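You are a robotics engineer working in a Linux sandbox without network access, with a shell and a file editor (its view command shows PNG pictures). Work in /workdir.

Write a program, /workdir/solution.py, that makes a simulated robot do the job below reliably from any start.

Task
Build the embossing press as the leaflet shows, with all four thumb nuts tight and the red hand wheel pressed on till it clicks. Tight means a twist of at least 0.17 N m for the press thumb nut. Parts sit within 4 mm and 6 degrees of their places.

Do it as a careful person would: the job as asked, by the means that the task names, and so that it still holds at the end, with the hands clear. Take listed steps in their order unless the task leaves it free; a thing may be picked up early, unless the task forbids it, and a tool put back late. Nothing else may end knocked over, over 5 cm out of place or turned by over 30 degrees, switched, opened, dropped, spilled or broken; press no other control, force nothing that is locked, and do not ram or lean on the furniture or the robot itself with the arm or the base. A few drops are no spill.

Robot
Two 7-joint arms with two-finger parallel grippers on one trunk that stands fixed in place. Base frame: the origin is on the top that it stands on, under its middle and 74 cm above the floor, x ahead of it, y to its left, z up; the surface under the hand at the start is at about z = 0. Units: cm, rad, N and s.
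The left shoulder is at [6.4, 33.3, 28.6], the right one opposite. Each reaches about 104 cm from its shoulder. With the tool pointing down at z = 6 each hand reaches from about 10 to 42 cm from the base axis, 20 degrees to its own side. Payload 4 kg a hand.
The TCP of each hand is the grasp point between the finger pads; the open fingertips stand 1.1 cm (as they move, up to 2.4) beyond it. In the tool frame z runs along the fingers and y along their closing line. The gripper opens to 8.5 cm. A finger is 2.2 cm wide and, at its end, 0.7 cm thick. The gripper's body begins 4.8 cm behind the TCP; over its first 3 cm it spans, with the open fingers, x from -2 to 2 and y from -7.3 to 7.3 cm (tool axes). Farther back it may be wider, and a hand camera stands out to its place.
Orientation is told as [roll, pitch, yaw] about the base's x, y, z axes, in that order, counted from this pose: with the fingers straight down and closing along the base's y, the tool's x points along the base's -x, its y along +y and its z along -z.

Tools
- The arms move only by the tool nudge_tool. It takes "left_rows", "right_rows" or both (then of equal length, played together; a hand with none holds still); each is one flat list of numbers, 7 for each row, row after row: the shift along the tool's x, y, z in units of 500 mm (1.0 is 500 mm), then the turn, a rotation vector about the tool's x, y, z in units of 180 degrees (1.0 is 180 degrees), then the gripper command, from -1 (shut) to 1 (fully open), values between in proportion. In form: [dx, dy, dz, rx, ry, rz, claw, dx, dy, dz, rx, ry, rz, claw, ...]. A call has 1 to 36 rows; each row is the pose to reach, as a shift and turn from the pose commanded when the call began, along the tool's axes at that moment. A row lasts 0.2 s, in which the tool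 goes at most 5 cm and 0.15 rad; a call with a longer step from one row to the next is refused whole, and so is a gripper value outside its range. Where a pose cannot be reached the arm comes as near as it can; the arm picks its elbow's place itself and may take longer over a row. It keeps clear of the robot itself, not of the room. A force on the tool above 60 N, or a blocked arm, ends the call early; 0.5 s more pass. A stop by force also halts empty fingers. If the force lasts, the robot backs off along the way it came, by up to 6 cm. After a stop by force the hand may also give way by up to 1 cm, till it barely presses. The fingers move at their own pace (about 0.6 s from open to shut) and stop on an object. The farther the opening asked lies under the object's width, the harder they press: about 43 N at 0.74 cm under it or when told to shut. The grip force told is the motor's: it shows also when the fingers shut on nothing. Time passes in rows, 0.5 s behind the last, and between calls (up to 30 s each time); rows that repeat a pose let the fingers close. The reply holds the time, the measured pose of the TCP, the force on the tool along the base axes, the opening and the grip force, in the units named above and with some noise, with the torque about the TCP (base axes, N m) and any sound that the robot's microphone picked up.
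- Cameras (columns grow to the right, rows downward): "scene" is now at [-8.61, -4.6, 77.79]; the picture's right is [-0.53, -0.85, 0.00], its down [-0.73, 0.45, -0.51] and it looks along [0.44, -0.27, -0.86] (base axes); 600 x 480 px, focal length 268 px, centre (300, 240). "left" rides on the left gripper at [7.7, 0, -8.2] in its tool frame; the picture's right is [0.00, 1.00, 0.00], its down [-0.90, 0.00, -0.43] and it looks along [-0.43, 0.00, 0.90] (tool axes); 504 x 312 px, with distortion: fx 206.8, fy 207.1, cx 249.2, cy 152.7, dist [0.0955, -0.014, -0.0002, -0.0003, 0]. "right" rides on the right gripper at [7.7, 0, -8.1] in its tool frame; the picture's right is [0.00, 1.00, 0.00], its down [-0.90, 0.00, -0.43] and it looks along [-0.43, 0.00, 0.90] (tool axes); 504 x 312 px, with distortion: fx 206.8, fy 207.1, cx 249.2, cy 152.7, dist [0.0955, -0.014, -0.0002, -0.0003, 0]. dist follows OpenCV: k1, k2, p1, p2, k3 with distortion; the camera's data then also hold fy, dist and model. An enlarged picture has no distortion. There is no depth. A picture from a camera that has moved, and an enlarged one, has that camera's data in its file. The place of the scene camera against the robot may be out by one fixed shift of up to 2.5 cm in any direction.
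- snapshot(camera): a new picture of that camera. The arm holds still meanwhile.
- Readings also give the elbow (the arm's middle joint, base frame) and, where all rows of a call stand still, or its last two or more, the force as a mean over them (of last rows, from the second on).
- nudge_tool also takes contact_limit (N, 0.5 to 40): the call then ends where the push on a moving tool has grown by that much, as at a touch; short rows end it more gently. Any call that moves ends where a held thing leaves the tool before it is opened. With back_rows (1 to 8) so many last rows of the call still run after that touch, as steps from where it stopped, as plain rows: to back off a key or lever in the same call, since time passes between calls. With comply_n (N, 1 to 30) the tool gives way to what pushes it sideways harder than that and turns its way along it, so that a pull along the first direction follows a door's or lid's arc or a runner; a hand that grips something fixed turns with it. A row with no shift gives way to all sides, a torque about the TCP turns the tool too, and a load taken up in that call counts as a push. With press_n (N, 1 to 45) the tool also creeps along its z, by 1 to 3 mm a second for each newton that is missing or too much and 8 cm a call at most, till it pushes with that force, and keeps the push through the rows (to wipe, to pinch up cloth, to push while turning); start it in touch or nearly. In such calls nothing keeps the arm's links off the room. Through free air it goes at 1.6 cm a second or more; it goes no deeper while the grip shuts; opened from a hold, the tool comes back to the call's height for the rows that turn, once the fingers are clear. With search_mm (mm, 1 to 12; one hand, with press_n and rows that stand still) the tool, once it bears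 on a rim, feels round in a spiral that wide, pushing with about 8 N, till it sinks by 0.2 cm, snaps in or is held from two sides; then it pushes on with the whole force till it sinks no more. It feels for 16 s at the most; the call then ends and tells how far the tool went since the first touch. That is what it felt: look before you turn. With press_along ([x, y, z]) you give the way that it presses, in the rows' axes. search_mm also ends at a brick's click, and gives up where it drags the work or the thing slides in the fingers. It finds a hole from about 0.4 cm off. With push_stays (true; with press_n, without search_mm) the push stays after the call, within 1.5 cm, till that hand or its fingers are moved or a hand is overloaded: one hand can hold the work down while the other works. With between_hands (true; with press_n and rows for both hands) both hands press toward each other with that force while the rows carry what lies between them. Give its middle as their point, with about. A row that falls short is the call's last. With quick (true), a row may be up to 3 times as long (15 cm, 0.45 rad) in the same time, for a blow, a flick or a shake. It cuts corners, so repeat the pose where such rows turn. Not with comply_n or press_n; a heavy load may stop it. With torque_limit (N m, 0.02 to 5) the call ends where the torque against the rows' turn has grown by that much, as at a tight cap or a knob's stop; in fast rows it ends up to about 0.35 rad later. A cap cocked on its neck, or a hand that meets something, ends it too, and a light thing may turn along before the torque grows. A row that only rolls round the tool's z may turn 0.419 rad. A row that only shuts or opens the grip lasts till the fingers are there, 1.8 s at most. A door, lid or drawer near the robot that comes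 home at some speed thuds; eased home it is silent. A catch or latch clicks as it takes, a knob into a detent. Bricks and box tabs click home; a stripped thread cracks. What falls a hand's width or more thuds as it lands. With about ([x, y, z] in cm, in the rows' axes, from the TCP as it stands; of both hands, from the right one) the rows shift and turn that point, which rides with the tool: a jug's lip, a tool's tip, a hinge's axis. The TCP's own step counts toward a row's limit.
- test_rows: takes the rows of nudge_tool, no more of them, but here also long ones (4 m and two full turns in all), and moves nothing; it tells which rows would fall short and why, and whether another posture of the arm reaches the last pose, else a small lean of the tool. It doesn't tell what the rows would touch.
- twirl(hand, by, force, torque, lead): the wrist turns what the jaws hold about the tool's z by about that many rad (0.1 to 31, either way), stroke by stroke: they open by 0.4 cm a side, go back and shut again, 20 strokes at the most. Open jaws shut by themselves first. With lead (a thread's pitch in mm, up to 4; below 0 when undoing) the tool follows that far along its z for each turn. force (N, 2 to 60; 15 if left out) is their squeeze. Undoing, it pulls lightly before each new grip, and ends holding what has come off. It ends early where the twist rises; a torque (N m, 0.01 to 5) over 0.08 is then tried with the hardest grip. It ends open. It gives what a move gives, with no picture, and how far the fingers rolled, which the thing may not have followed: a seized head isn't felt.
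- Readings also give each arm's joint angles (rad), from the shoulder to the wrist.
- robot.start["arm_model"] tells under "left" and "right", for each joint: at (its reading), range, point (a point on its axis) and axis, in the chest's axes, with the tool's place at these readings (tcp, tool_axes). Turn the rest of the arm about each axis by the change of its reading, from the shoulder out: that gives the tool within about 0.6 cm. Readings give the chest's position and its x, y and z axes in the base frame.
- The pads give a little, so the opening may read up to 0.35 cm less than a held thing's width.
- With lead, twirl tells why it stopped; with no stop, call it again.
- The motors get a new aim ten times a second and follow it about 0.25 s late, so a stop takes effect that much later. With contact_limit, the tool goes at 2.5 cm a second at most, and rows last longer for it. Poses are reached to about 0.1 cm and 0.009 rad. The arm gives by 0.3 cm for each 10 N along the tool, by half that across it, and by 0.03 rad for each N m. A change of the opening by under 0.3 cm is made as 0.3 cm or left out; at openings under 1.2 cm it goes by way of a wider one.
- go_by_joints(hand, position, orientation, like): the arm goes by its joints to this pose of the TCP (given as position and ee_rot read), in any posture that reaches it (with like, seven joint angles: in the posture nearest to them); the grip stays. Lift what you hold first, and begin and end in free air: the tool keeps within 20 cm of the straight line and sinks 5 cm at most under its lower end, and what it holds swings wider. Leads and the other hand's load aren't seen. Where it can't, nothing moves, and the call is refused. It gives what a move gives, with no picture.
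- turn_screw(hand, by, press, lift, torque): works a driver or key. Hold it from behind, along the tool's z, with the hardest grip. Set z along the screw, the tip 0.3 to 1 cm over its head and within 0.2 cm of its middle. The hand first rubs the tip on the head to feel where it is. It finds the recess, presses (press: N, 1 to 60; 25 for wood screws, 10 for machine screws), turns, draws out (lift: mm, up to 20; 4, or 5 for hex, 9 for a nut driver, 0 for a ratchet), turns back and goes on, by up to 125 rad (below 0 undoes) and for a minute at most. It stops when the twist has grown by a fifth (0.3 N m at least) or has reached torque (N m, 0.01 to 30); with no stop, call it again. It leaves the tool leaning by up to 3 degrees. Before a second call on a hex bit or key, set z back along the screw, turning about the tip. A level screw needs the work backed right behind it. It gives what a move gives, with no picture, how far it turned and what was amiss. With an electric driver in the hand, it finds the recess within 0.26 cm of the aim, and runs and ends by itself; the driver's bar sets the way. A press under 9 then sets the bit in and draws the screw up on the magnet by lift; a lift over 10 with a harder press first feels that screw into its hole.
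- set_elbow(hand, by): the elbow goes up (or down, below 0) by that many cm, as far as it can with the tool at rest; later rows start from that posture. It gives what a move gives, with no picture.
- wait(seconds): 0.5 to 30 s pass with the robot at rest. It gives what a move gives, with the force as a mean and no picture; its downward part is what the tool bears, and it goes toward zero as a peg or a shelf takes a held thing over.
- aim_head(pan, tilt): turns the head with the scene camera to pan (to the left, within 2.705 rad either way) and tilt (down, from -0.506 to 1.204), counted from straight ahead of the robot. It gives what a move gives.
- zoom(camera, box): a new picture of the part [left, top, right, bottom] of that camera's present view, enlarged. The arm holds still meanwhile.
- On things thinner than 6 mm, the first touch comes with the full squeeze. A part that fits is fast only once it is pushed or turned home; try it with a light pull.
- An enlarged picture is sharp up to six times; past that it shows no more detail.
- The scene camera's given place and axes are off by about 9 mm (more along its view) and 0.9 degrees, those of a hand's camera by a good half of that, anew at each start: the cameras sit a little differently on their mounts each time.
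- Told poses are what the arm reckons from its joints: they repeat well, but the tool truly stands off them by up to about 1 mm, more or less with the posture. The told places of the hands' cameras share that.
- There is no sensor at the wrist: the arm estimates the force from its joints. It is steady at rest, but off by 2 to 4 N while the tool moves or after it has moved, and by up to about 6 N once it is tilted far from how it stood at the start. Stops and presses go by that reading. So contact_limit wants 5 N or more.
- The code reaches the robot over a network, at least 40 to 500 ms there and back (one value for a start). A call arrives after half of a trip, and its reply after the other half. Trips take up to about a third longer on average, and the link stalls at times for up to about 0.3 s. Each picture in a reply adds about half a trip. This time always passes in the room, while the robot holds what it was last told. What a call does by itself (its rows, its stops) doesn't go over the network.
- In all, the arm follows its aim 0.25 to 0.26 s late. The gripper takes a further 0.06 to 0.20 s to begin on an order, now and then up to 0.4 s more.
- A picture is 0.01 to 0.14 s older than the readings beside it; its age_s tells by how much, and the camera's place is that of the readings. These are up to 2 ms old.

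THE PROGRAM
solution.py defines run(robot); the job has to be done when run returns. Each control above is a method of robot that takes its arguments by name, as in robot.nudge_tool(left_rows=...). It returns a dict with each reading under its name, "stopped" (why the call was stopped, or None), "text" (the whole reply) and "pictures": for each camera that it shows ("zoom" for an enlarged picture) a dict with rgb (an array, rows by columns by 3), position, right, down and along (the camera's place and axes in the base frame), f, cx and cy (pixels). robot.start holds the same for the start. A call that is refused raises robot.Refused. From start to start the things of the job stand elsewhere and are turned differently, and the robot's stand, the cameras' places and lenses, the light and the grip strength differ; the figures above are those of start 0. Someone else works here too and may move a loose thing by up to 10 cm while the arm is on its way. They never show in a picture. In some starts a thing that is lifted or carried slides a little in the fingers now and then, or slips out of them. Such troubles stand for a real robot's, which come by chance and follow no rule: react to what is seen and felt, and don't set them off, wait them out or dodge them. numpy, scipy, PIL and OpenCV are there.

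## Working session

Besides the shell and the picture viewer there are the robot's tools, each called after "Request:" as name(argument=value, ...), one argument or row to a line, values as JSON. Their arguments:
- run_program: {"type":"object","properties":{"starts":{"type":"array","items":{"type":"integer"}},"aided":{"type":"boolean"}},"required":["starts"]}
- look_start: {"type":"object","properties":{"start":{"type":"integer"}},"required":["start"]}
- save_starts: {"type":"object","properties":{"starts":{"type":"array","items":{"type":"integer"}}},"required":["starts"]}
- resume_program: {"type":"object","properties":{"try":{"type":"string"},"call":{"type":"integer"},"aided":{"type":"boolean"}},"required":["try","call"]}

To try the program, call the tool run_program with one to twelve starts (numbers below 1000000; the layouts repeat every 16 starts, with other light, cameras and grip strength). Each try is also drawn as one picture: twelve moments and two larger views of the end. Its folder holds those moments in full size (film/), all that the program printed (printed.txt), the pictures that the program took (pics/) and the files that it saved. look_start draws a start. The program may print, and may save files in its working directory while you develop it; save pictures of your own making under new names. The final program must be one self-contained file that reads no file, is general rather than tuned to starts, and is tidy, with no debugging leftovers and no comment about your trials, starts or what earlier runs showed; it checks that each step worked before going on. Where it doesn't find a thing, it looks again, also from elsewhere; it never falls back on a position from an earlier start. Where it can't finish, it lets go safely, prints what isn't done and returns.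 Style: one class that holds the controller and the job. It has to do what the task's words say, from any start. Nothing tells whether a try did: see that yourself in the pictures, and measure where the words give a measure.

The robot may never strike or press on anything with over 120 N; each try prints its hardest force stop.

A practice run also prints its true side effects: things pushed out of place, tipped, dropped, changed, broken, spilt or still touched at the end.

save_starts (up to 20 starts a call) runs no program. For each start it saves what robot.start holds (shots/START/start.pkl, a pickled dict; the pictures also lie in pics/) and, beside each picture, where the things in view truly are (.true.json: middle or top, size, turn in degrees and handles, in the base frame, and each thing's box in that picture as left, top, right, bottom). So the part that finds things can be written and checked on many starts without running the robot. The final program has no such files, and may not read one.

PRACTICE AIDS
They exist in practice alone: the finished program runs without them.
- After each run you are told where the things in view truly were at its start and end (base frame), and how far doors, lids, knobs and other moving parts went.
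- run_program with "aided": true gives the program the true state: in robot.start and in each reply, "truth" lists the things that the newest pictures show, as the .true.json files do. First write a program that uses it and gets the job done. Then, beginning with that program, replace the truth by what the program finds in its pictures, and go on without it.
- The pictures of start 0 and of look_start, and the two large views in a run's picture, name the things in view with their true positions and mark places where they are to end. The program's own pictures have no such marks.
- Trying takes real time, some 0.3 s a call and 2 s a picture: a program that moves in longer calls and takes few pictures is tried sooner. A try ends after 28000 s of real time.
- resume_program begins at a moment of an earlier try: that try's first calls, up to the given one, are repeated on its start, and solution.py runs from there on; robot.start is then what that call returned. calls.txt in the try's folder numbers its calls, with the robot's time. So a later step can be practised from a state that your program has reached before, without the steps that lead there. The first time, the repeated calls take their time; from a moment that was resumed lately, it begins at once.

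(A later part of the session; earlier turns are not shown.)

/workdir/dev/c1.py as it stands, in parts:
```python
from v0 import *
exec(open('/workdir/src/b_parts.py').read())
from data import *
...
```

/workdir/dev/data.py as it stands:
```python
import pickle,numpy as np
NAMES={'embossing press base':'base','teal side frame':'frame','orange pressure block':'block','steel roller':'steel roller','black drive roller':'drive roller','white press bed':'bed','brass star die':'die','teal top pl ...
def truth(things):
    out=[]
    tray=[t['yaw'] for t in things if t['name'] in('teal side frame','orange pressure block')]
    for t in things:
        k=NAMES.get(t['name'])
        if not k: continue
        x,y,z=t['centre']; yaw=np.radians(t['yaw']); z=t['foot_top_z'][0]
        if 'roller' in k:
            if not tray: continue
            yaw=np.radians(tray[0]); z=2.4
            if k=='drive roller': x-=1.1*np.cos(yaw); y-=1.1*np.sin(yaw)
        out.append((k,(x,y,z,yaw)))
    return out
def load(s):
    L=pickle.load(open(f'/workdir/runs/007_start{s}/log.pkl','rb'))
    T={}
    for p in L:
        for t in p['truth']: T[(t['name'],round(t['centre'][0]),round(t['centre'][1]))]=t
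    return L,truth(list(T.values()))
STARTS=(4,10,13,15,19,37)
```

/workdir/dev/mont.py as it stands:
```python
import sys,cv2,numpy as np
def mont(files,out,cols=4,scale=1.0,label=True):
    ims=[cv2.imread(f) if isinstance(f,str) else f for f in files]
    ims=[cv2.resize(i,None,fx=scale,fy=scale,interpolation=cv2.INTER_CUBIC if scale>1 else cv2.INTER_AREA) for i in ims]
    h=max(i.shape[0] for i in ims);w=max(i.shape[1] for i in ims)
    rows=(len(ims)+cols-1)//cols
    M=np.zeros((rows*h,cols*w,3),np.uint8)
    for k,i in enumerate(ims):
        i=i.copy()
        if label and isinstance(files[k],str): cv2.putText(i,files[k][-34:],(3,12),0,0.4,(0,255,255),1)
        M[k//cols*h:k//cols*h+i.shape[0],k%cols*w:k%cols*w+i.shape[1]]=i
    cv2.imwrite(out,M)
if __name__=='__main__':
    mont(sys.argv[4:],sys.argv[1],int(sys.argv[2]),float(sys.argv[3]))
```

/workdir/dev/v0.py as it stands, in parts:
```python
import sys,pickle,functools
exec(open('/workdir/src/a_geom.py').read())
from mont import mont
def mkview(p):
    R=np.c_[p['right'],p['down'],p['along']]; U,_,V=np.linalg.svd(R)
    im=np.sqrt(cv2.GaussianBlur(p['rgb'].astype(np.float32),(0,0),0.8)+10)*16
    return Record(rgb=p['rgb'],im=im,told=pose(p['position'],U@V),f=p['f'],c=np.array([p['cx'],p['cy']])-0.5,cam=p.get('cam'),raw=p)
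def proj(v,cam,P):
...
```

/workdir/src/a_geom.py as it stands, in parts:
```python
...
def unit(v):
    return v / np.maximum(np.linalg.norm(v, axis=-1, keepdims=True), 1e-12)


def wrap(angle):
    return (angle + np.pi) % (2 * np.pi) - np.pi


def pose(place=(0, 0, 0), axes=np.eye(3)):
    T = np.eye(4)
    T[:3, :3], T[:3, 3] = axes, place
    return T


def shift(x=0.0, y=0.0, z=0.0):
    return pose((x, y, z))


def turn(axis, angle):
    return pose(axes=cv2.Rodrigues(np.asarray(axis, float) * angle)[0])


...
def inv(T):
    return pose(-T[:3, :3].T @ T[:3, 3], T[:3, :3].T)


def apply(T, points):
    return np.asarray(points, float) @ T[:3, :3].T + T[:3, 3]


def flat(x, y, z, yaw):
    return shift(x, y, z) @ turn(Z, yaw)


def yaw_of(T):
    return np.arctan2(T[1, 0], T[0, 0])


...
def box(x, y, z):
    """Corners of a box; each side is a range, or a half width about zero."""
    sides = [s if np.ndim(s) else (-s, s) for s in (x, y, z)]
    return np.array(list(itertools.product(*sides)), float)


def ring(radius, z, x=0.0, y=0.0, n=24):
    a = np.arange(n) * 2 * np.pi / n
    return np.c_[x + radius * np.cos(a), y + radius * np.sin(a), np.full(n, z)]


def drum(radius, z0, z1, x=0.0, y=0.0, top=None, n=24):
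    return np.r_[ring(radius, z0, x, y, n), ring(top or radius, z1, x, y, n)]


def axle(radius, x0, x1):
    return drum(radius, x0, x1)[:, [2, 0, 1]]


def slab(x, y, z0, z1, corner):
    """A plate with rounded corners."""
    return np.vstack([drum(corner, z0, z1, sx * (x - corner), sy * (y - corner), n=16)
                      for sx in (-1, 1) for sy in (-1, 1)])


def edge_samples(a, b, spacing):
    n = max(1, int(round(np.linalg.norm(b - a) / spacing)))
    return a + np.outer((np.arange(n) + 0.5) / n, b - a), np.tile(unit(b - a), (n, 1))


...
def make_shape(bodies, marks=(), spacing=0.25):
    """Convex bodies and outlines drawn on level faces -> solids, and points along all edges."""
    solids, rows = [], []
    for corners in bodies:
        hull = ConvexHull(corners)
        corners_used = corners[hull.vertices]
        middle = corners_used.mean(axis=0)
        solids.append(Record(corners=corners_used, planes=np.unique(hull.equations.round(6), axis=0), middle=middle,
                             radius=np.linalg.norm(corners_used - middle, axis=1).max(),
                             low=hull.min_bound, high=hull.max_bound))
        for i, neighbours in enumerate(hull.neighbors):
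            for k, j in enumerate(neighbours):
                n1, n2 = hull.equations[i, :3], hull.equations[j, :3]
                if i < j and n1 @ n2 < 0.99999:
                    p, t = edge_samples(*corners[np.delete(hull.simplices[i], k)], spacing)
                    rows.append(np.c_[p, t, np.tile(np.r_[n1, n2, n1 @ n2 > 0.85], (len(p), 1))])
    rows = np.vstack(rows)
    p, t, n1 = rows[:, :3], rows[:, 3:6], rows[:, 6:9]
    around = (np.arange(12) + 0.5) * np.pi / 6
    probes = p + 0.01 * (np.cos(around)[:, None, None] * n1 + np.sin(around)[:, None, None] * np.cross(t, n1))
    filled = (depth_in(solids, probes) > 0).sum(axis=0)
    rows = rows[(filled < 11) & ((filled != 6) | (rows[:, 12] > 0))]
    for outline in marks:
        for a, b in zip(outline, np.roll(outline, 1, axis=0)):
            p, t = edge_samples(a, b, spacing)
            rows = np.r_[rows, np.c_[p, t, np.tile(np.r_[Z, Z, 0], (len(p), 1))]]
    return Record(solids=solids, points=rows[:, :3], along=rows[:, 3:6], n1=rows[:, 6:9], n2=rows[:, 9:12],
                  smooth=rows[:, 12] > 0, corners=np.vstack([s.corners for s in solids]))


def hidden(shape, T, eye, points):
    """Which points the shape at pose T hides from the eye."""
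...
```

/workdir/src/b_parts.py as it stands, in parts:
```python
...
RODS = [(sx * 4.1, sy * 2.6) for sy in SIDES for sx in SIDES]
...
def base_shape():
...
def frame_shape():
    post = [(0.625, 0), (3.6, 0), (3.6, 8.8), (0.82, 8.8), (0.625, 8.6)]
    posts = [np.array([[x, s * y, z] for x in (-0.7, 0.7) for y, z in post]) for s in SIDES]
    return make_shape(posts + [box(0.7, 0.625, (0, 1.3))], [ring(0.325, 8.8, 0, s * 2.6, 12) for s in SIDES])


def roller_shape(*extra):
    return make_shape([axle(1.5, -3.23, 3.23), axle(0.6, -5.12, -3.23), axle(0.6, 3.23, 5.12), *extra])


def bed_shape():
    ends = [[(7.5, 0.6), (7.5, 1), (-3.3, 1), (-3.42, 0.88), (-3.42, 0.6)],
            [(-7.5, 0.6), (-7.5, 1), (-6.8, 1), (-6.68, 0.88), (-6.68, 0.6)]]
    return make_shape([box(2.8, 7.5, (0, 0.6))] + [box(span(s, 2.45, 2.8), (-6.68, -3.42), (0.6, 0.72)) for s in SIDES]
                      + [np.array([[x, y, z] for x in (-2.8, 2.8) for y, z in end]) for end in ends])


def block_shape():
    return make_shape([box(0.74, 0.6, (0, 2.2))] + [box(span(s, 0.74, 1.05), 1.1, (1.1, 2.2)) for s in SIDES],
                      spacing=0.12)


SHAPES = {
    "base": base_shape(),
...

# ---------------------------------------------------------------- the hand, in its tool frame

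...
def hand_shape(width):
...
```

```bash
cd /workdir; python3 - <<'E'
s=open('/workdir/src/a_geom.py').read()
s=s.replace("np.tile(unit(b - a), (n, 1))","np.tile((b - a) / n, (n, 1))")
s=s.replace("p, t, n1 = rows[:, :3], rows[:, 3:6], rows[:, 6:9]","p, t, n1 = rows[:, :3], unit(rows[:, 3:6]), rows[:, 6:9]")
open('/workdir/src/a_geom.py','w').write(s)
s=open('/workdir/src/b_parts.py').read()
a=s.index('SHAPES = {'); b=s.index('# ---------------------------------------------------------------- the hand')
s=s[:a]+'''def kind(shape, colour, core, rest=0.6, repeats=2, roll=None):
    """core: points inside the coloured part; rest: height of the origin in the tray;
    repeats: how often it looks the same in one turn about z (0: round); roll: an axis it is round about."""
    return Record(shape=shape, colour=colour, core=np.array(core, float), rest=rest, repeats=repeats, roll=roll)


def grid(x, y, z):
    return list(itertools.product(x, y, z))


KINDS = {
    "base": kind(base_shape(), "dark", grid((-6, -2, 2, 6), (-3, 0, 3), [1]) + grid((-6, 6), (-6, 6), [1]), 0.0, 1),
    "frame": kind(frame_shape(), "teal", grid([0], (-3.2, -1.4, 1.4, 3.2), (1, 4, 7))),
    "steel roller": kind(roller_shape(), "light", grid((-2.5, 0, 2.5), (-0.5, 0.5), [0]), 2.4, roll=0),
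    "bed": kind(bed_shape(), "light", grid((-2, 0, 2), (-6, -2, 2, 6), [0.5]), 1.4, 1),
    "die": kind(make_shape([box(2.4, 1.6, (0, 0.4))], spacing=0.15), "brass",
                grid((-2, -0.7, 0.7, 2), (-1.3, 0, 1.3), [0.3]), 1.4),
    "drive roller": kind(roller_shape(axle(0.45, 5.12, 7.32)), "black", grid((-2.5, 0, 2.5), (-0.8, 0, 0.8), [0]),
                         2.4, 1, roll=0),
    "block": kind(block_shape(), "orange", grid((-0.5, 0.5), (-0.3, 0.3), (0.8, 1.9))),
    "top plate": kind(make_shape([slab(5.2, 3.7, 0, 0.8, 0.6), box(0.49, 2.3, (0.8, 2.95))],
                                 [ring(0.33, 0.8, x, y, 12) for x, y in RODS]),
                      "teal", grid((-4.4, -2.6, 2.6, 4.4), (-1.6, 0, 1.6), [0.7]) + grid((-2, 2), (-3.2, 3.2), [0.7])),
    "nut": kind(make_shape([drum(1.155, 0.4, 1.4, n=32), drum(0.7, 0, 0.4)], [ring(0.328, 1.4, n=24)], spacing=0.12),
                "brass", ring(0.75, 1.2, n=8), repeats=0, roll=2),
    "wheel": kind(make_shape([drum(2.5, 0.7, 1.8, n=42), drum(1.14, 1.8, 2.2, n=32), drum(0.9, 0, 0.7)], spacing=0.2),
                  "red", ring(1.9, 1.6, n=12), repeats=0, roll=2),
}


'''+s[b:]
open('/workdir/src/b_parts.py','w').write(s)
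E
cat > src/d_vision.py <<'E'


# ---------------------------------------------------------------- vision: colours, edges and model fitting

BINS = 8


def ramp(x, zero, one):
    return np.clip((x - zero) / (one - zero), 0, 1)


def log_colour(rgb):
    """Redness, yellowness and brightness."""
    r, g, b = np.moveaxis(np.log(cv2.GaussianBlur(rgb.astype(np.float32), (0, 0), 0.8) + 8), -1, 0)
    return np.stack([r - g, g - b, g], axis=-1)


def wood_colour(rgb):
    """The colour of the wooden top in a wide picture; it serves as the white balance."""
    c = log_colour(rgb).reshape(-1, 3)
    c = c[c[:, 2] > np.median(c[:, 2]) - 0.4]
    warmth = c[:, 0] + c[:, 1]
    return np.median(c[warmth > np.median(warmth)], axis=0)


def colour_maps(rgb, wood):
    u, v, light = np.moveaxis(log_colour(rgb) - wood + (0.15, 0.21, 0), -1, 0)
    grey = ramp(np.hypot(u, v), 0.19, 0.12)
    glare = ramp(rgb[..., :2].min(axis=-1).astype(float), 235, 248) * ramp(v, 0.0, 0.1)
    return {"teal": ramp(u, -0.12, -0.25),
            "orange": ramp(u, 0.26, 0.35) * ramp(v, 0.08, 0.16) * ramp(v - u, 0.12, 0.02),
            "red": ramp(u, 0.22, 0.38) * ramp(v, 0.14, 0.06),
            "brass": np.maximum(ramp(v, 0.33, 0.48) * ramp(v - u, 0.15, 0.3), glare),
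            "light": grey * ramp(light, -0.55, -0.25),
            "dark": grey * ramp(light, 0.05, -0.2) * ramp(v, 0.04, 0.0),
            "black": grey * ramp(light, -0.4, -0.7),
            "wood": ramp(np.hypot(u - 0.16, v - 0.23), 0.19, 0.12)}


def make_view(picture, lens, wood, screens=()):
    """A picture made ready for fitting. lens corrects the camera's told pose; screens are (shape, pose) in front."""
    axes = Rotation.from_matrix(np.c_[picture["right"], picture["down"], picture["along"]]).as_matrix()
    rgb, told = np.asarray(picture["rgb"]), pose(picture["position"], axes)
    tone = 16 * np.sqrt(cv2.GaussianBlur(rgb.astype(np.float32), (0, 0), 0.8) + 10)
    return Record(rgb=rgb, tone=tone, told=told, camera=told @ lens, f=picture["f"], screens=list(screens),
                  centre=np.array([picture["cx"], picture["cy"]]) - 0.5, size=np.array(rgb.shape[1::-1]),
                  colours=colour_maps(rgb, wood), edges={})


def project(view, points):
    p = apply(inv(view.camera), points)
    return p[..., :2] / np.maximum(p[..., 2:], 0.5) * view.f + view.centre


def ground_points(view, pixels, z):
    rays = np.c_[(pixels - view.centre) / view.f, np.ones(len(pixels))] @ view.camera[:3, :3].T
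    return view.camera[:3, 3] + rays * (z - view.camera[2, 3]) / np.minimum(rays[:, 2:], -1e-3)


def inside(view, pixels, margin=2):
    return ((pixels > margin) & (pixels < view.size - 1 - margin)).all(axis=-1)


def sample(image, pixels, *layer):
    x, y = (np.clip(pixels[..., k] + 0.5, 0, image.shape[-1 - k] - 1).astype(int) for k in (0, 1))
    return image[(*layer, y, x)]


def edge_maps(view, blur):
    """Edge strength by direction, spread over about blur pixels."""
    blur = int(np.clip(round(blur), 0, 12))
    if "fine" not in view.edges:
        gx, gy = (cv2.Sobel(view.tone, cv2.CV_32F, *d, scale=0.125) for d in ((1, 0), (0, 1)))
        xx, yy, xy = (gx * gx).sum(axis=2), (gy * gy).sum(axis=2), (gx * gy).sum(axis=2)
        size, doubled = np.maximum(np.sqrt(xx + yy) - 1.0, 0), np.arctan2(-2 * xy, yy - xx)
        view.edges["fine"] = [size / (size + 5) * np.maximum(np.cos(doubled - 2 * np.pi * k / BINS), 0) ** 2
                              for k in range(BINS)]
    if blur not in view.edges:
        disc = cv2.getStructuringElement(cv2.MORPH_ELLIPSE, (2 * (blur // 2) + 1,) * 2)
        maps = np.array([cv2.GaussianBlur(cv2.dilate(m, disc), (0, 0), 0.5 + blur / 2) for m in view.edges["fine"]])
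        view.edges[blur] = maps - 0.5 * maps.mean(axis=0)
    return view.edges[blur]


def facing(shape, index, eye):
    """Which edge points face an eye given in the shape's frame (one eye, or rows of them)."""
    a, b = (eye @ n[index].T > (n[index] * shape.points[index]).sum(axis=1) for n in (shape.n1, shape.n2))
    return np.where(shape.smooth[index], a != b, a | b)


def in_sight(view, points, blockers):
    seen = inside(view, project(view, points))
    for shape, T in [*blockers, *view.screens]:
        seen[seen] = ~hidden(shape, T, view.camera[:3, 3], points[seen])
    return seen


def visible_edges(view, shape, T, blockers):
    index = np.flatnonzero(facing(shape, slice(None), apply(inv(T), view.camera[:3, 3])))
    return index[in_sight(view, apply(T, shape.points[index]), [(shape, T), *blockers])]


def pose_scores(view, part, poses, index, core, blur):
    """How well the part, at each of the poses, explains the edges and colours of the view."""
    shape, maps, out = part.shape, edge_maps(view, blur), []
    points = np.r_[shape.points[index], shape.points[index] + shape.along[index], core].astype(np.float32)
    n = len(index)
    for chunk in np.array_split(inv(view.camera) @ poses, 1 + len(poses) * len(points) // 400000):
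        p = points @ chunk[:, :3, :3].transpose(0, 2, 1).astype(np.float32) + chunk[:, None, :3, 3].astype(np.float32)
        pixels = p[..., :2] / np.maximum(p[..., 2:], 0.5) * np.float32(view.f) + view.centre.astype(np.float32)
        run = pixels[:, n:2 * n] - pixels[:, :n]
        eyes = -np.einsum("nij,ni->nj", chunk[:, :3, :3], chunk[:, :3, 3])
        weight = np.hypot(run[..., 0], run[..., 1]) * facing(shape, index, eyes)
        direction = np.rint(np.arctan2(run[..., 1], run[..., 0]) * (BINS / np.pi)).astype(int) % BINS
        edge = sample(maps, pixels[:, :n], direction) * inside(view, pixels[:, :n])
        colour = sample(view.colours[part.colour], pixels[:, 2 * n:]).mean(axis=1) if len(core) else 1.0
        out.append((weight * edge).sum(axis=1) / (weight.sum(axis=1) + 1e-6) * (0.15 + 0.85 * colour))
    return np.concatenate(out)


def stepped(T, about, vectors):
    """The poses that T takes after steps (rows of shift and rotation) in the frame about."""
    steps = np.tile(np.eye(4), (len(vectors), 1, 1))
    steps[:, :3, :3], steps[:, :3, 3] = Rotation.from_rotvec(vectors[:, 3:]).as_matrix(), vectors[:, :3]
    return about @ steps @ inv(about) @ T


def search_pose(views, part, T, about, spread, blockers):
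    """Coarse search near T by rounds of sampling; gives the best step, in units of spread."""
    random = np.random.default_rng(0)
    radius = np.linalg.norm(apply(inv(about) @ T, part.shape.corners), axis=1).max()
    reach = max(spread[:2].max(), 0.6 * radius * spread[3:].max())
    prepared = []
    for view in views:
        index = random.permutation(visible_edges(view, part.shape, T, blockers))[:250]
        core = part.core[in_sight(view, apply(T, part.core), blockers)]
        prepared.append((view, index, core, reach * view.f / np.linalg.norm(view.camera[:3, 3] - T[:3, 3])))
    best, scale = np.zeros((1, 6)), 1.0
    while scale == 1 or scale * max(p[3] for p in prepared) > 0.7:
        tries = np.r_[best, best[random.integers(len(best), size=900)] + scale * random.normal(size=(900, 6))]
        poses = stepped(T, about, tries * spread)
        score = sum(pose_scores(view, part, poses, index, core, 0.5 * scale * pixels)
                    for view, index, core, pixels in prepared)
        best = tries[np.argsort(-score * np.exp(-0.006 * (tries ** 2).sum(axis=1)))[:30]]
        scale *= 0.4
    return best[0]


def match_edges(view, shape, T, index, reach):
    """For edge points of a shape: their picture normals, how far along them an edge lies, its strength, a weight."""
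    pixels = project(view, apply(T, shape.points[index]))
    run = project(view, apply(T, shape.points[index] + shape.along[index])) - pixels
    tangent = unit(run)
    normal = tangent[:, ::-1] * (1, -1)
    steps = np.arange(-int(reach) - 3, int(reach) + 4)
    profile = 0
    for side in (-1.5, 0, 1.5):
        at = (pixels[:, None] + steps[:, None] * normal[:, None] + side * tangent[:, None]).astype(np.float32)
        profile = profile + cv2.remap(view.tone, at[..., 0], at[..., 1], cv2.INTER_LINEAR,
                                      borderMode=cv2.BORDER_REPLICATE)
    slope = np.linalg.norm(profile[:, 2:] - profile[:, :-2], axis=2) / 6
    before, middle, after, steps = slope[:, :-2], slope[:, 1:-1], slope[:, 2:], steps[2:-2]
    merit = np.sqrt(middle) * (middle >= before) * (middle > after) * np.exp(-0.5 * (steps / (0.6 * reach)) ** 2)
    pick = np.arange(len(index)), merit.argmax(axis=1)
    a, b, c = before[pick], middle[pick], after[pick]
    offset = steps[pick[1]] + np.clip(0.5 * (a - c) / np.minimum(a - 2 * b + c, -1e-6), -0.5, 0.5)
    return normal, offset, ramp(b, 1.0, 6.0) * (merit[pick] > 0), np.minimum(np.linalg.norm(run, axis=1), 8)


def fit_pose(views, part, T, spread, about=None, blockers=(), search=True):
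    """Fits the part's pose, expected within spread (three shifts, three turns in the frame about) of T."""
    shape, start = part.shape, T
    spread = np.maximum(np.array(spread, float), 1e-5)
    about = pose(apply(T, part.core.mean(axis=0))) if about is None else about
    x = search_pose(views, part, T, about, spread, blockers) if search else np.zeros(6)
    for round_, reach in enumerate((5, 4, 3, 2.5, 2, 2)):
        poses = stepped(start, about, np.r_[[x], x + 0.01 * np.eye(6)] * spread)
        T = poses[0]
        if round_ % 3 == 0:
            edges = [visible_edges(view, shape, T, blockers) for view in views]
        rows = []
        for view, index in zip(views, edges):
            if len(index):
                normal, *found = match_edges(view, shape, T, index, reach)
                pixels = np.array([project(view, apply(P, shape.points[index])) for P in poses])
                rows.append(np.column_stack([((pixels[1:] - pixels[0]) * normal).sum(axis=2).T / 0.01, *found]))
        if not rows:
            return Record(pose=start, support=0.0, colour=0.0, score=0.0, length=0.0, step=np.zeros(6))
        rows = np.vstack(rows)
        J, (offset, strength, length) = rows[:, :6], rows[:, 6:].T
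        dx = np.zeros(6)
        for _ in range(5):
            weight = strength * length / 25 / (1 + ((offset - J @ dx) / (0.35 * reach)) ** 2) ** 1.5
            dx = np.linalg.solve((J.T * weight) @ J + np.eye(6), (J.T * weight) @ offset - x)
        x = x + dx
    T = stepped(start, about, x[None] * spread)[0]
    support = (length * strength * np.exp(-0.5 * ((offset - J @ dx) / 1.5) ** 2)).sum() / length.sum()
    core = apply(T, part.core)
    colours = np.concatenate([sample(view.colours[part.colour], project(view, core[in_sight(view, core, blockers)]))
                              for view in views])
    colour = colours.mean() if len(colours) else 0.5
    return Record(pose=T, support=support, colour=colour, score=support * (0.15 + 0.85 * colour),
                  length=length.sum(), step=x * spread)


def spot(view, part, rest, area, count):
    """The likeliest places of a part anywhere in the view. rest is its pose on the origin; area tests places."""
    random = np.random.default_rng(0)
    middle = apply(rest, part.core.mean(axis=0))
    radius = np.linalg.norm(apply(rest, part.shape.corners) - middle, axis=1).max()
    pitch = np.clip(0.13 * radius, 0.3, 0.9)
    pixels_per_cm = view.f / (view.camera[2, 3] - middle[2])
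    stride = max(1.0, pitch * pixels_per_cm)
    pixels = np.stack(np.meshgrid(*(np.arange(0, n - 1, stride) for n in view.size)), axis=-1).reshape(-1, 2)
    near_colour = cv2.GaussianBlur(view.colours[part.colour].astype(np.float32), (0, 0), 0.3 * radius * pixels_per_cm)
    places = ground_points(view, pixels[sample(near_colour, pixels) > 0.2], middle[2])
    places = places[area(places)]
    places = places[in_sight(view, places, [])]
    upright = rest[2, 2] > 0.99 or rest[2, 2] < -0.99
    whole = 2 * np.pi / (part.repeats if upright and part.repeats else 1)
    yaws = [0.0] if upright and not part.repeats else np.arange(0, whole, 1.3 * pitch / radius)
    if not len(places):
        return []
    poses = np.tile([turn(Z, yaw) @ shift(*-middle) @ rest for yaw in yaws], (len(places), 1, 1))
    poses[:, :3, 3] += np.repeat(places, len(yaws), axis=0)
    core = part.core @ poses[:, :3, :3].transpose(0, 2, 1) + poses[:, None, :3, 3]
    poses = poses[sample(view.colours[part.colour], project(view, core)).mean(axis=1) > 0.55]
    if not len(poses):
        return []
    outline = np.unique(np.concatenate([visible_edges(view, part.shape, T, []) for T in random.choice(poses, 6)]))
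    outline = random.permutation(outline)
    for points, keep in ((60, 3000), (300, 400)):
        poses = poses[np.argsort(-pose_scores(view, part, poses, outline[:points], part.core, stride))[:keep]]
    found = []
    while len(poses) and len(found) < count:
        found.append(fit_pose([view], part, poses[0], (pitch, pitch, 0, 0, 0, pitch / radius * (len(yaws) > 1))))
        apart = np.linalg.norm(poses[:, :2, 3] - poses[0, :2, 3], axis=1) > min(radius, 3.0)
        poses = poses[apart | (poses[:, :3, :2] * poses[0, :3, :2]).sum(axis=1).min(axis=1).__lt__(0.8)]
    return sorted(found, key=lambda fit: -fit.score)
E
cat > dev/v1.py <<'E'
import pickle,time,os,sys
os.environ['OMP_NUM_THREADS']='1';os.environ['OPENBLAS_NUM_THREADS']='1'
for f in 'a_geom b_parts c_kin d_vision'.split(): exec(open(f'/workdir/src/{f}.py').read())
from mont import mont
from data import *
def draw(v,items,scale=2,blockers=(),text=None):
    im=cv2.resize(v.rgb[...,::-1],None,fx=scale,fy=scale,interpolation=cv2.INTER_CUBIC)
    im=(255*(im/255.)**0.8).astype(np.uint8)
    for sh,T in items:
        i=visible_edges(v,sh,T,blockers)
        for u in (project(v,apply(T,sh.points[i]))+0.5)*scale-0.5: cv2.circle(im,tuple((u*16).round().astype(int)),12,(255,0,255),-1,cv2.LINE_AA,4)
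    if text: cv2.putText(im,text,(3,14),0,0.5,(0,255,255),1)
    return im
def hv(p,wood,lens=np.eye(4)): return make_view(p,lens,wood,[(hand_shape(round(p['w'],1)),p['tcp'])])
E
cat > dev/t1.py <<'E'
from v1 import *
from collections import defaultdict
good=defaultdict(list);bad=defaultdict(list);tm=defaultdict(float);miss=[]
for s in STARTS:
    L,T=load(s); wood=wood_colour(L[1]['rgb'])
    for j,p in enumerate(L):
        if p['tag']!='over' or j==0: continue
        v=hv(p,wood)
        for k,part in KINDS.items():
            t=time.time(); F=spot(v,part,shift(z=part.rest),lambda P:np.ones(len(P),bool),6 if k=='nut' else 4 if k in('frame','block') else 3); tm[k]+=time.time()-t
            tr=[f for n,f in T if n==k]; hit=set()
            for f in F:
                e=[np.linalg.norm(f.pose[:2,3]-x[:2])+(abs(wrap((yaw_of(f.pose)-x[3])*part.repeats))/max(part.repeats,1)*3) for x in tr]
                if min(e)<1.8:
                    if np.argmin(e) not in hit: good[k].append(f.score)
                    hit.add(np.argmin(e))
                else: bad[k].append((round(float(f.score),2),round(float(min(np.linalg.norm(f.pose[:2,3]-x[:2]) for x in tr)),1)))
            for i,x in enumerate(tr):
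                if i not in hit and in_sight(v,apply(flat(*x),part.shape.corners),[]).all(): miss.append((s,j,k))
for k in KINDS: print(k,'t',round(tm[k]/18,2),'good',len(good[k]),np.sort(good[k])[[0,1,2,len(good[k])//2]].round(2) if len(good[k])>2 else good[k],'bad',sorted(bad[k])[::-1][:6])
print(miss)
E
cd dev; time python3 t1.py
```

```text
base t 1.62 good 10 [0.75 0.78 0.79 0.82] bad [(0.86, 0.6), (0.84, 0.2), (0.82, 0.9), (0.82, 0.3), (0.81, 0.2), (0.8, 0.6)]
frame t 1.01 good 13 [0.73 0.73 0.78 0.84] bad [(0.79, 3.8), (0.77, 2.8), (0.6, 2.9), (0.52, 43.7), (0.51, 2.2), (0.47, 2.0)]
steel roller t 1.21 good 8 [0.61 0.7  0.73 0.83] bad [(0.66, 46.0), (0.65, 48.6), (0.65, 48.3), (0.65, 44.5), (0.64, 51.5), (0.56, 42.1)]
bed t 1.54 good 11 [0.7  0.77 0.8  0.84] bad [(0.66, 0.8), (0.65, 1.2), (0.64, 3.0), (0.64, 0.9), (0.62, 1.9), (0.62, 1.2)]
die t 0.22 good 6 [0.84 0.88 0.88 0.98] bad [(0.58, 71.8), (0.5, 1.8), (0.49, 72.7), (0.48, 1.9), (0.47, 1.1), (0.42, 1.7)]
drive roller t 0.8 good 8 [0.66 0.71 0.71 0.73] bad [(0.74, 0.4), (0.73, 0.6), (0.64, 0.3), (0.63, 0.8), (0.63, 0.2), (0.6, 27.4)]
block t 0.38 good 21 [0.69 0.8  0.82 0.87] bad [(0.78, 0.1), (0.67, 0.8), (0.67, 0.8), (0.63, 1.2), (0.63, 1.2), (0.63, 0.4)]
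top plate t 0.76 good 9 [0.58 0.77 0.87 0.89] bad [(0.38, 57.8), (0.38, 56.4), (0.35, 59.4), (0.34, 58.0), (0.34, 56.1), (0.33, 63.0)]
nut t 0.32 good 26 [0.13 0.68 0.69 0.83] bad [(0.72, 6.3), (0.67, 6.3), (0.66, 6.8), (0.64, 9.5), (0.64, 8.4), (0.62, 6.8)]
wheel t 0.1 good 11 [0.1  0.19 0.62 0.92] bad []
[(10, 13, 'die'), (19, 1, 'steel roller'), (19, 1, 'drive roller')]
real	2m28.038s
user	1m36.407s
sys	0m1.039s
```

```bash
cd /workdir; ls; ls src dev runs; wc -l src/* dev/*.py; cat src/a_geom.py src/b_parts.py
```

```text
dev
pics
runs
shots
solution.py
src
start0
dev:
c1.py
ctl0.py
data.py
e1.py
e2.py
e3.py
e4.py
e5.py
g1.py
k1.py
leaf.png
leaf.py
lib0.py
m.png
m1.py
m2.png
m2.py
m3.py
m4.py
mont.py
t1.py
v0.py
v1.py

runs:
002_start1
003_start1
004_start1
005_start1
006_start1
007_start10
007_start13
007_start15
007_start19
007_start37
007_start4

src:
a_geom.py
b_parts.py
c_kin.py
d_vision.py
  150 src/a_geom.py
  118 src/b_parts.py
   76 src/c_kin.py
  239 src/d_vision.py
   18 dev/c1.py
   37 dev/ctl0.py
   22 dev/data.py
   20 dev/e1.py
   35 dev/e2.py
   24 dev/e3.py
   17 dev/e4.py
   41 dev/e5.py
   15 dev/g1.py
   16 dev/k1.py
   18 dev/leaf.py
   49 dev/lib0.py
   21 dev/m1.py
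   17 dev/m2.py
   28 dev/m3.py
   36 dev/m4.py
   14 dev/mont.py
   21 dev/t1.py
   73 dev/v0.py
   14 dev/v1.py
 1119 total
import functools
import itertools
from types import SimpleNamespace as Record

import cv2
import numpy as np
from scipy.optimize import least_squares
from scipy.spatial import ConvexHull
from scipy.spatial.transform import Rotation

X, Y, Z = np.eye(3)


# ---------------------------------------------------------------- poses (4 x 4 matrices, cm)

def unit(v):
    return v / np.maximum(np.linalg.norm(v, axis=-1, keepdims=True), 1e-12)


def wrap(angle):
    return (angle + np.pi) % (2 * np.pi) - np.pi


def pose(place=(0, 0, 0), axes=np.eye(3)):
    T = np.eye(4)
    T[:3, :3], T[:3, 3] = axes, place
    return T


def shift(x=0.0, y=0.0, z=0.0):
    return pose((x, y, z))


def turn(axis, angle):
    return pose(axes=cv2.Rodrigues(np.asarray(axis, float) * angle)[0])


def step(vector):
    """The pose for a shift and a rotation vector."""
    return pose(vector[:3], cv2.Rodrigues(np.array(vector[3:6], float))[0])


def vector_of(T):
    return np.r_[T[:3, 3], Rotation.from_matrix(T[:3, :3]).as_rotvec()]


def inv(T):
    return pose(-T[:3, :3].T @ T[:3, 3], T[:3, :3].T)


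def apply(T, points):
    return np.asarray(points, float) @ T[:3, :3].T + T[:3, 3]


def flat(x, y, z, yaw):
    return shift(x, y, z) @ turn(Z, yaw)


def yaw_of(T):
    return np.arctan2(T[1, 0], T[0, 0])


def angle_between(a, b):
    return np.arccos(np.clip(unit(a) @ unit(b), -1, 1))


DOWN = turn(Y, np.pi)


# ---------------------------------------------------------------- shapes: unions of convex solids

def box(x, y, z):
    """Corners of a box; each side is a range, or a half width about zero."""
    sides = [s if np.ndim(s) else (-s, s) for s in (x, y, z)]
    return np.array(list(itertools.product(*sides)), float)


def ring(radius, z, x=0.0, y=0.0, n=24):
    a = np.arange(n) * 2 * np.pi / n
    return np.c_[x + radius * np.cos(a), y + radius * np.sin(a), np.full(n, z)]


def drum(radius, z0, z1, x=0.0, y=0.0, top=None, n=24):
    return np.r_[ring(radius, z0, x, y, n), ring(top or radius, z1, x, y, n)]


def axle(radius, x0, x1):
    return drum(radius, x0, x1)[:, [2, 0, 1]]


def slab(x, y, z0, z1, corner):
    """A plate with rounded corners."""
    return np.vstack([drum(corner, z0, z1, sx * (x - corner), sy * (y - corner), n=16)
                      for sx in (-1, 1) for sy in (-1, 1)])


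def edge_samples(a, b, spacing):
    n = max(1, int(round(np.linalg.norm(b - a) / spacing)))
    return a + np.outer((np.arange(n) + 0.5) / n, b - a), np.tile((b - a) / n, (n, 1))


def depth_in(solids, points):
    """How deep points lie in the union of the solids (below zero: outside)."""
    return np.max([-(points @ s.planes[:, :3].T + s.planes[:, 3]).max(axis=-1) for s in solids], axis=0)


def make_shape(bodies, marks=(), spacing=0.25):
    """Convex bodies and outlines drawn on level faces -> solids, and points along all edges."""
    solids, rows = [], []
    for corners in bodies:
        hull = ConvexHull(corners)
        corners_used = corners[hull.vertices]
        middle = corners_used.mean(axis=0)
        solids.append(Record(corners=corners_used, planes=np.unique(hull.equations.round(6), axis=0), middle=middle,
                             radius=np.linalg.norm(corners_used - middle, axis=1).max(),
                             low=hull.min_bound, high=hull.max_bound))
        for i, neighbours in enumerate(hull.neighbors):
            for k, j in enumerate(neighbours):
                n1, n2 = hull.equations[i, :3], hull.equations[j, :3]
                if i < j and n1 @ n2 < 0.99999:
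                    p, t = edge_samples(*corners[np.delete(hull.simplices[i], k)], spacing)
                    rows.append(np.c_[p, t, np.tile(np.r_[n1, n2, n1 @ n2 > 0.85], (len(p), 1))])
    rows = np.vstack(rows)
    p, t, n1 = rows[:, :3], unit(rows[:, 3:6]), rows[:, 6:9]
    around = (np.arange(12) + 0.5) * np.pi / 6
    probes = p + 0.01 * (np.cos(around)[:, None, None] * n1 + np.sin(around)[:, None, None] * np.cross(t, n1))
    filled = (depth_in(solids, probes) > 0).sum(axis=0)
    rows = rows[(filled < 11) & ((filled != 6) | (rows[:, 12] > 0))]
    for outline in marks:
        for a, b in zip(outline, np.roll(outline, 1, axis=0)):
            p, t = edge_samples(a, b, spacing)
            rows = np.r_[rows, np.c_[p, t, np.tile(np.r_[Z, Z, 0], (len(p), 1))]]
    return Record(solids=solids, points=rows[:, :3], along=rows[:, 3:6], n1=rows[:, 6:9], n2=rows[:, 9:12],
                  smooth=rows[:, 12] > 0, corners=np.vstack([s.corners for s in solids]))


def hidden(shape, T, eye, points):
    """Which points the shape at pose T hides from the eye."""
    eye, points = apply(inv(T), eye), apply(inv(T), points)
    length = np.linalg.norm(points - eye, axis=1)
    rays = (points - eye) / length[:, None]
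    out = np.zeros(len(points), bool)
    for s in shape.solids:
        near = np.flatnonzero(~out & (np.linalg.norm(np.cross(rays, s.middle - eye), axis=1) < s.radius))
        slope = rays[near] @ s.planes[:, :3].T
        t = -(s.planes[:, :3] @ eye + s.planes[:, 3] + 0.012) / np.where(np.abs(slope) < 1e-9, 1e-9, slope)
        enter = np.where(slope < -1e-9, t, 0).max(axis=1)
        leave = np.where(slope >= -1e-9, t, np.inf).min(axis=1)
        out[near] = enter < np.minimum(leave, length[near])
    return out


# ---------------------------------------------------------------- the kit
# The press frame has its origin under the middle of the base, the label toward -y and the wheel toward +x.

SIDES = (-1, 1)
RODS = [(sx * 4.1, sy * 2.6) for sy in SIDES for sx in SIDES]
ROD_TOP = 12.6
PRESS_HEIGHT = 13.0
LABEL = np.array([[-3.55, -5.6, 1.2], [3.55, -5.6, 1.2], [3.55, -6.8, 1.2], [-3.55, -6.8, 1.2]])


def span(side, near, far):
    return sorted((side * near, side * far))


def base_shape():
    bodies = [box(7.2, 7.0, (0, 1.2))]
    for x, y in RODS:
        bodies += [drum(0.275, 1.2, 10.6, x, y, n=12), drum(0.3, 10.6, 12.25, x, y, n=12),
                   drum(0.3, 12.25, ROD_TOP, x, y, top=0.2, n=12),
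                   box(span(np.sign(x), 2.86, 3.3), span(np.sign(y), 4.36, 5.27), (4.62, 5.15))]
    return make_shape(bodies + [box(3.3, span(s, 4.36, 5.27), (1.2, 4.62)) for s in SIDES], [LABEL])


def frame_shape():
    post = [(0.625, 0), (3.6, 0), (3.6, 8.8), (0.82, 8.8), (0.625, 8.6)]
    posts = [np.array([[x, s * y, z] for x in (-0.7, 0.7) for y, z in post]) for s in SIDES]
    return make_shape(posts + [box(0.7, 0.625, (0, 1.3))], [ring(0.325, 8.8, 0, s * 2.6, 12) for s in SIDES])


def roller_shape(*extra):
    return make_shape([axle(1.5, -3.23, 3.23), axle(0.6, -5.12, -3.23), axle(0.6, 3.23, 5.12), *extra])


def bed_shape():
    ends = [[(7.5, 0.6), (7.5, 1), (-3.3, 1), (-3.42, 0.88), (-3.42, 0.6)],
            [(-7.5, 0.6), (-7.5, 1), (-6.8, 1), (-6.68, 0.88), (-6.68, 0.6)]]
    return make_shape([box(2.8, 7.5, (0, 0.6))] + [box(span(s, 2.45, 2.8), (-6.68, -3.42), (0.6, 0.72)) for s in SIDES]
                      + [np.array([[x, y, z] for x in (-2.8, 2.8) for y, z in end]) for end in ends])


def block_shape():
    return make_shape([box(0.74, 0.6, (0, 2.2))] + [box(span(s, 0.74, 1.05), 1.1, (1.1, 2.2)) for s in SIDES],
                      spacing=0.12)


def kind(shape, colour, core, rest=0.6, repeats=2, roll=None):
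    """core: points inside the coloured part; rest: height of the origin in the tray;
    repeats: how often it looks the same in one turn about z (0: round); roll: an axis it is round about."""
    return Record(shape=shape, colour=colour, core=np.array(core, float), rest=rest, repeats=repeats, roll=roll)


def grid(x, y, z):
    return list(itertools.product(x, y, z))


KINDS = {
    "base": kind(base_shape(), "dark", grid((-6, -2, 2, 6), (-3, 0, 3), [1]) + grid((-6, 6), (-6, 6), [1]), 0.0, 1),
    "frame": kind(frame_shape(), "teal", grid([0], (-3.2, -1.4, 1.4, 3.2), (1, 4, 7))),
    "steel roller": kind(roller_shape(), "light", grid((-2.5, 0, 2.5), (-0.5, 0.5), [0]), 2.4, roll=0),
    "bed": kind(bed_shape(), "light", grid((-2, 0, 2), (-6, -2, 2, 6), [0.5]), 1.4, 1),
    "die": kind(make_shape([box(2.4, 1.6, (0, 0.4))], spacing=0.15), "brass",
                grid((-2, -0.7, 0.7, 2), (-1.3, 0, 1.3), [0.3]), 1.4),
    "drive roller": kind(roller_shape(axle(0.45, 5.12, 7.32)), "black", grid((-2.5, 0, 2.5), (-0.8, 0, 0.8), [0]),
                         2.4, 1, roll=0),
    "block": kind(block_shape(), "orange", grid((-0.5, 0.5), (-0.3, 0.3), (0.8, 1.9))),
    "top plate": kind(make_shape([slab(5.2, 3.7, 0, 0.8, 0.6), box(0.49, 2.3, (0.8, 2.95))],
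                                 [ring(0.33, 0.8, x, y, 12) for x, y in RODS]),
                      "teal", grid((-4.4, -2.6, 2.6, 4.4), (-1.6, 0, 1.6), [0.7]) + grid((-2, 2), (-3.2, 3.2), [0.7])),
    "nut": kind(make_shape([drum(1.155, 0.4, 1.4, n=32), drum(0.7, 0, 0.4)], [ring(0.328, 1.4, n=24)], spacing=0.12),
                "brass", ring(0.75, 1.2, n=8), repeats=0, roll=2),
    "wheel": kind(make_shape([drum(2.5, 0.7, 1.8, n=42), drum(1.14, 1.8, 2.2, n=32), drum(0.9, 0, 0.7)], spacing=0.2),
                  "red", ring(1.9, 1.6, n=12), repeats=0, roll=2),
}


# ---------------------------------------------------------------- the hand, in its tool frame

OPEN = 8.5


def tip_length(width):
    """How far the fingertips stand beyond the TCP; they swing forward as they shut."""
    return np.sqrt(5.71 ** 2 - (width / 2 - 0.49) ** 2) - 3.25


@functools.cache
def hand_shape(width):
    y, tip = width / 2, tip_length(width)
    elbow = -8.6 + 0.3 * (OPEN - width)
    bodies = [np.r_[box(1.5, 2.1, (-5.0, -4.8)), box(1.5, 4.1, (-10, -7.5))], drum(3.8, -17, -10, n=12),
              drum(4.7, -34, -17, n=12), box((-5.6, -3), 2.0, (-12, -8.2)), box((6.3, 9.8), 1.4, (-11.6, -8.3)),
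              box((3.5, 7), 0.6, (-12.6, -10.2)), box((3, 8.3), 4.6, (-17.2, -13.4))]
    for s in SIDES:
        bodies += [box(1.1, span(s, y, y + 0.7), (tip - 3.75, tip)),
                   box(1.1, span(s, y + 0.7, y + 1.35), (tip - 3.75, tip - 0.6)),
                   np.r_[box(1.5, span(s, y + 0.1, y + 1.5), (tip - 5, tip - 3.75)),
                         box(1.5, span(s, y + 2, y + 3.2), (tip - 5.4, tip - 4.5))],
                   np.r_[box(1.8, span(s, y + 0.15, y + 1.35), (tip - 5.4, tip - 5.2)),
                         box(1.95, span(s, 0.6, 1.95), (-8.2, -7.4))],
                   np.r_[box(1.4, span(s, y + 2, y + 3.2), (tip - 5.4, tip - 5.2)),
                         box(1.5, span(s, 5.6, 7.0), (elbow - 0.6, elbow + 0.4))]]
    return make_shape(bodies, spacing=0.5)


def clearance(a, A, b, B):
    """Roughly the least gap between shape a at pose A and shape b at pose B."""
    least = 5.0
    for one, other, T in ((a, b, inv(B) @ A), (b, a, inv(A) @ B)):
        points = apply(T, np.r_[one.points, one.corners])
        for s in other.solids:
            near = points[((points > s.low - least) & (points < s.high + least)).all(axis=1)]
            if len(near):
                least = min(least, max(0.0, -depth_in([s], near).max()))
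            if least == 0:
                return least
    return least
```

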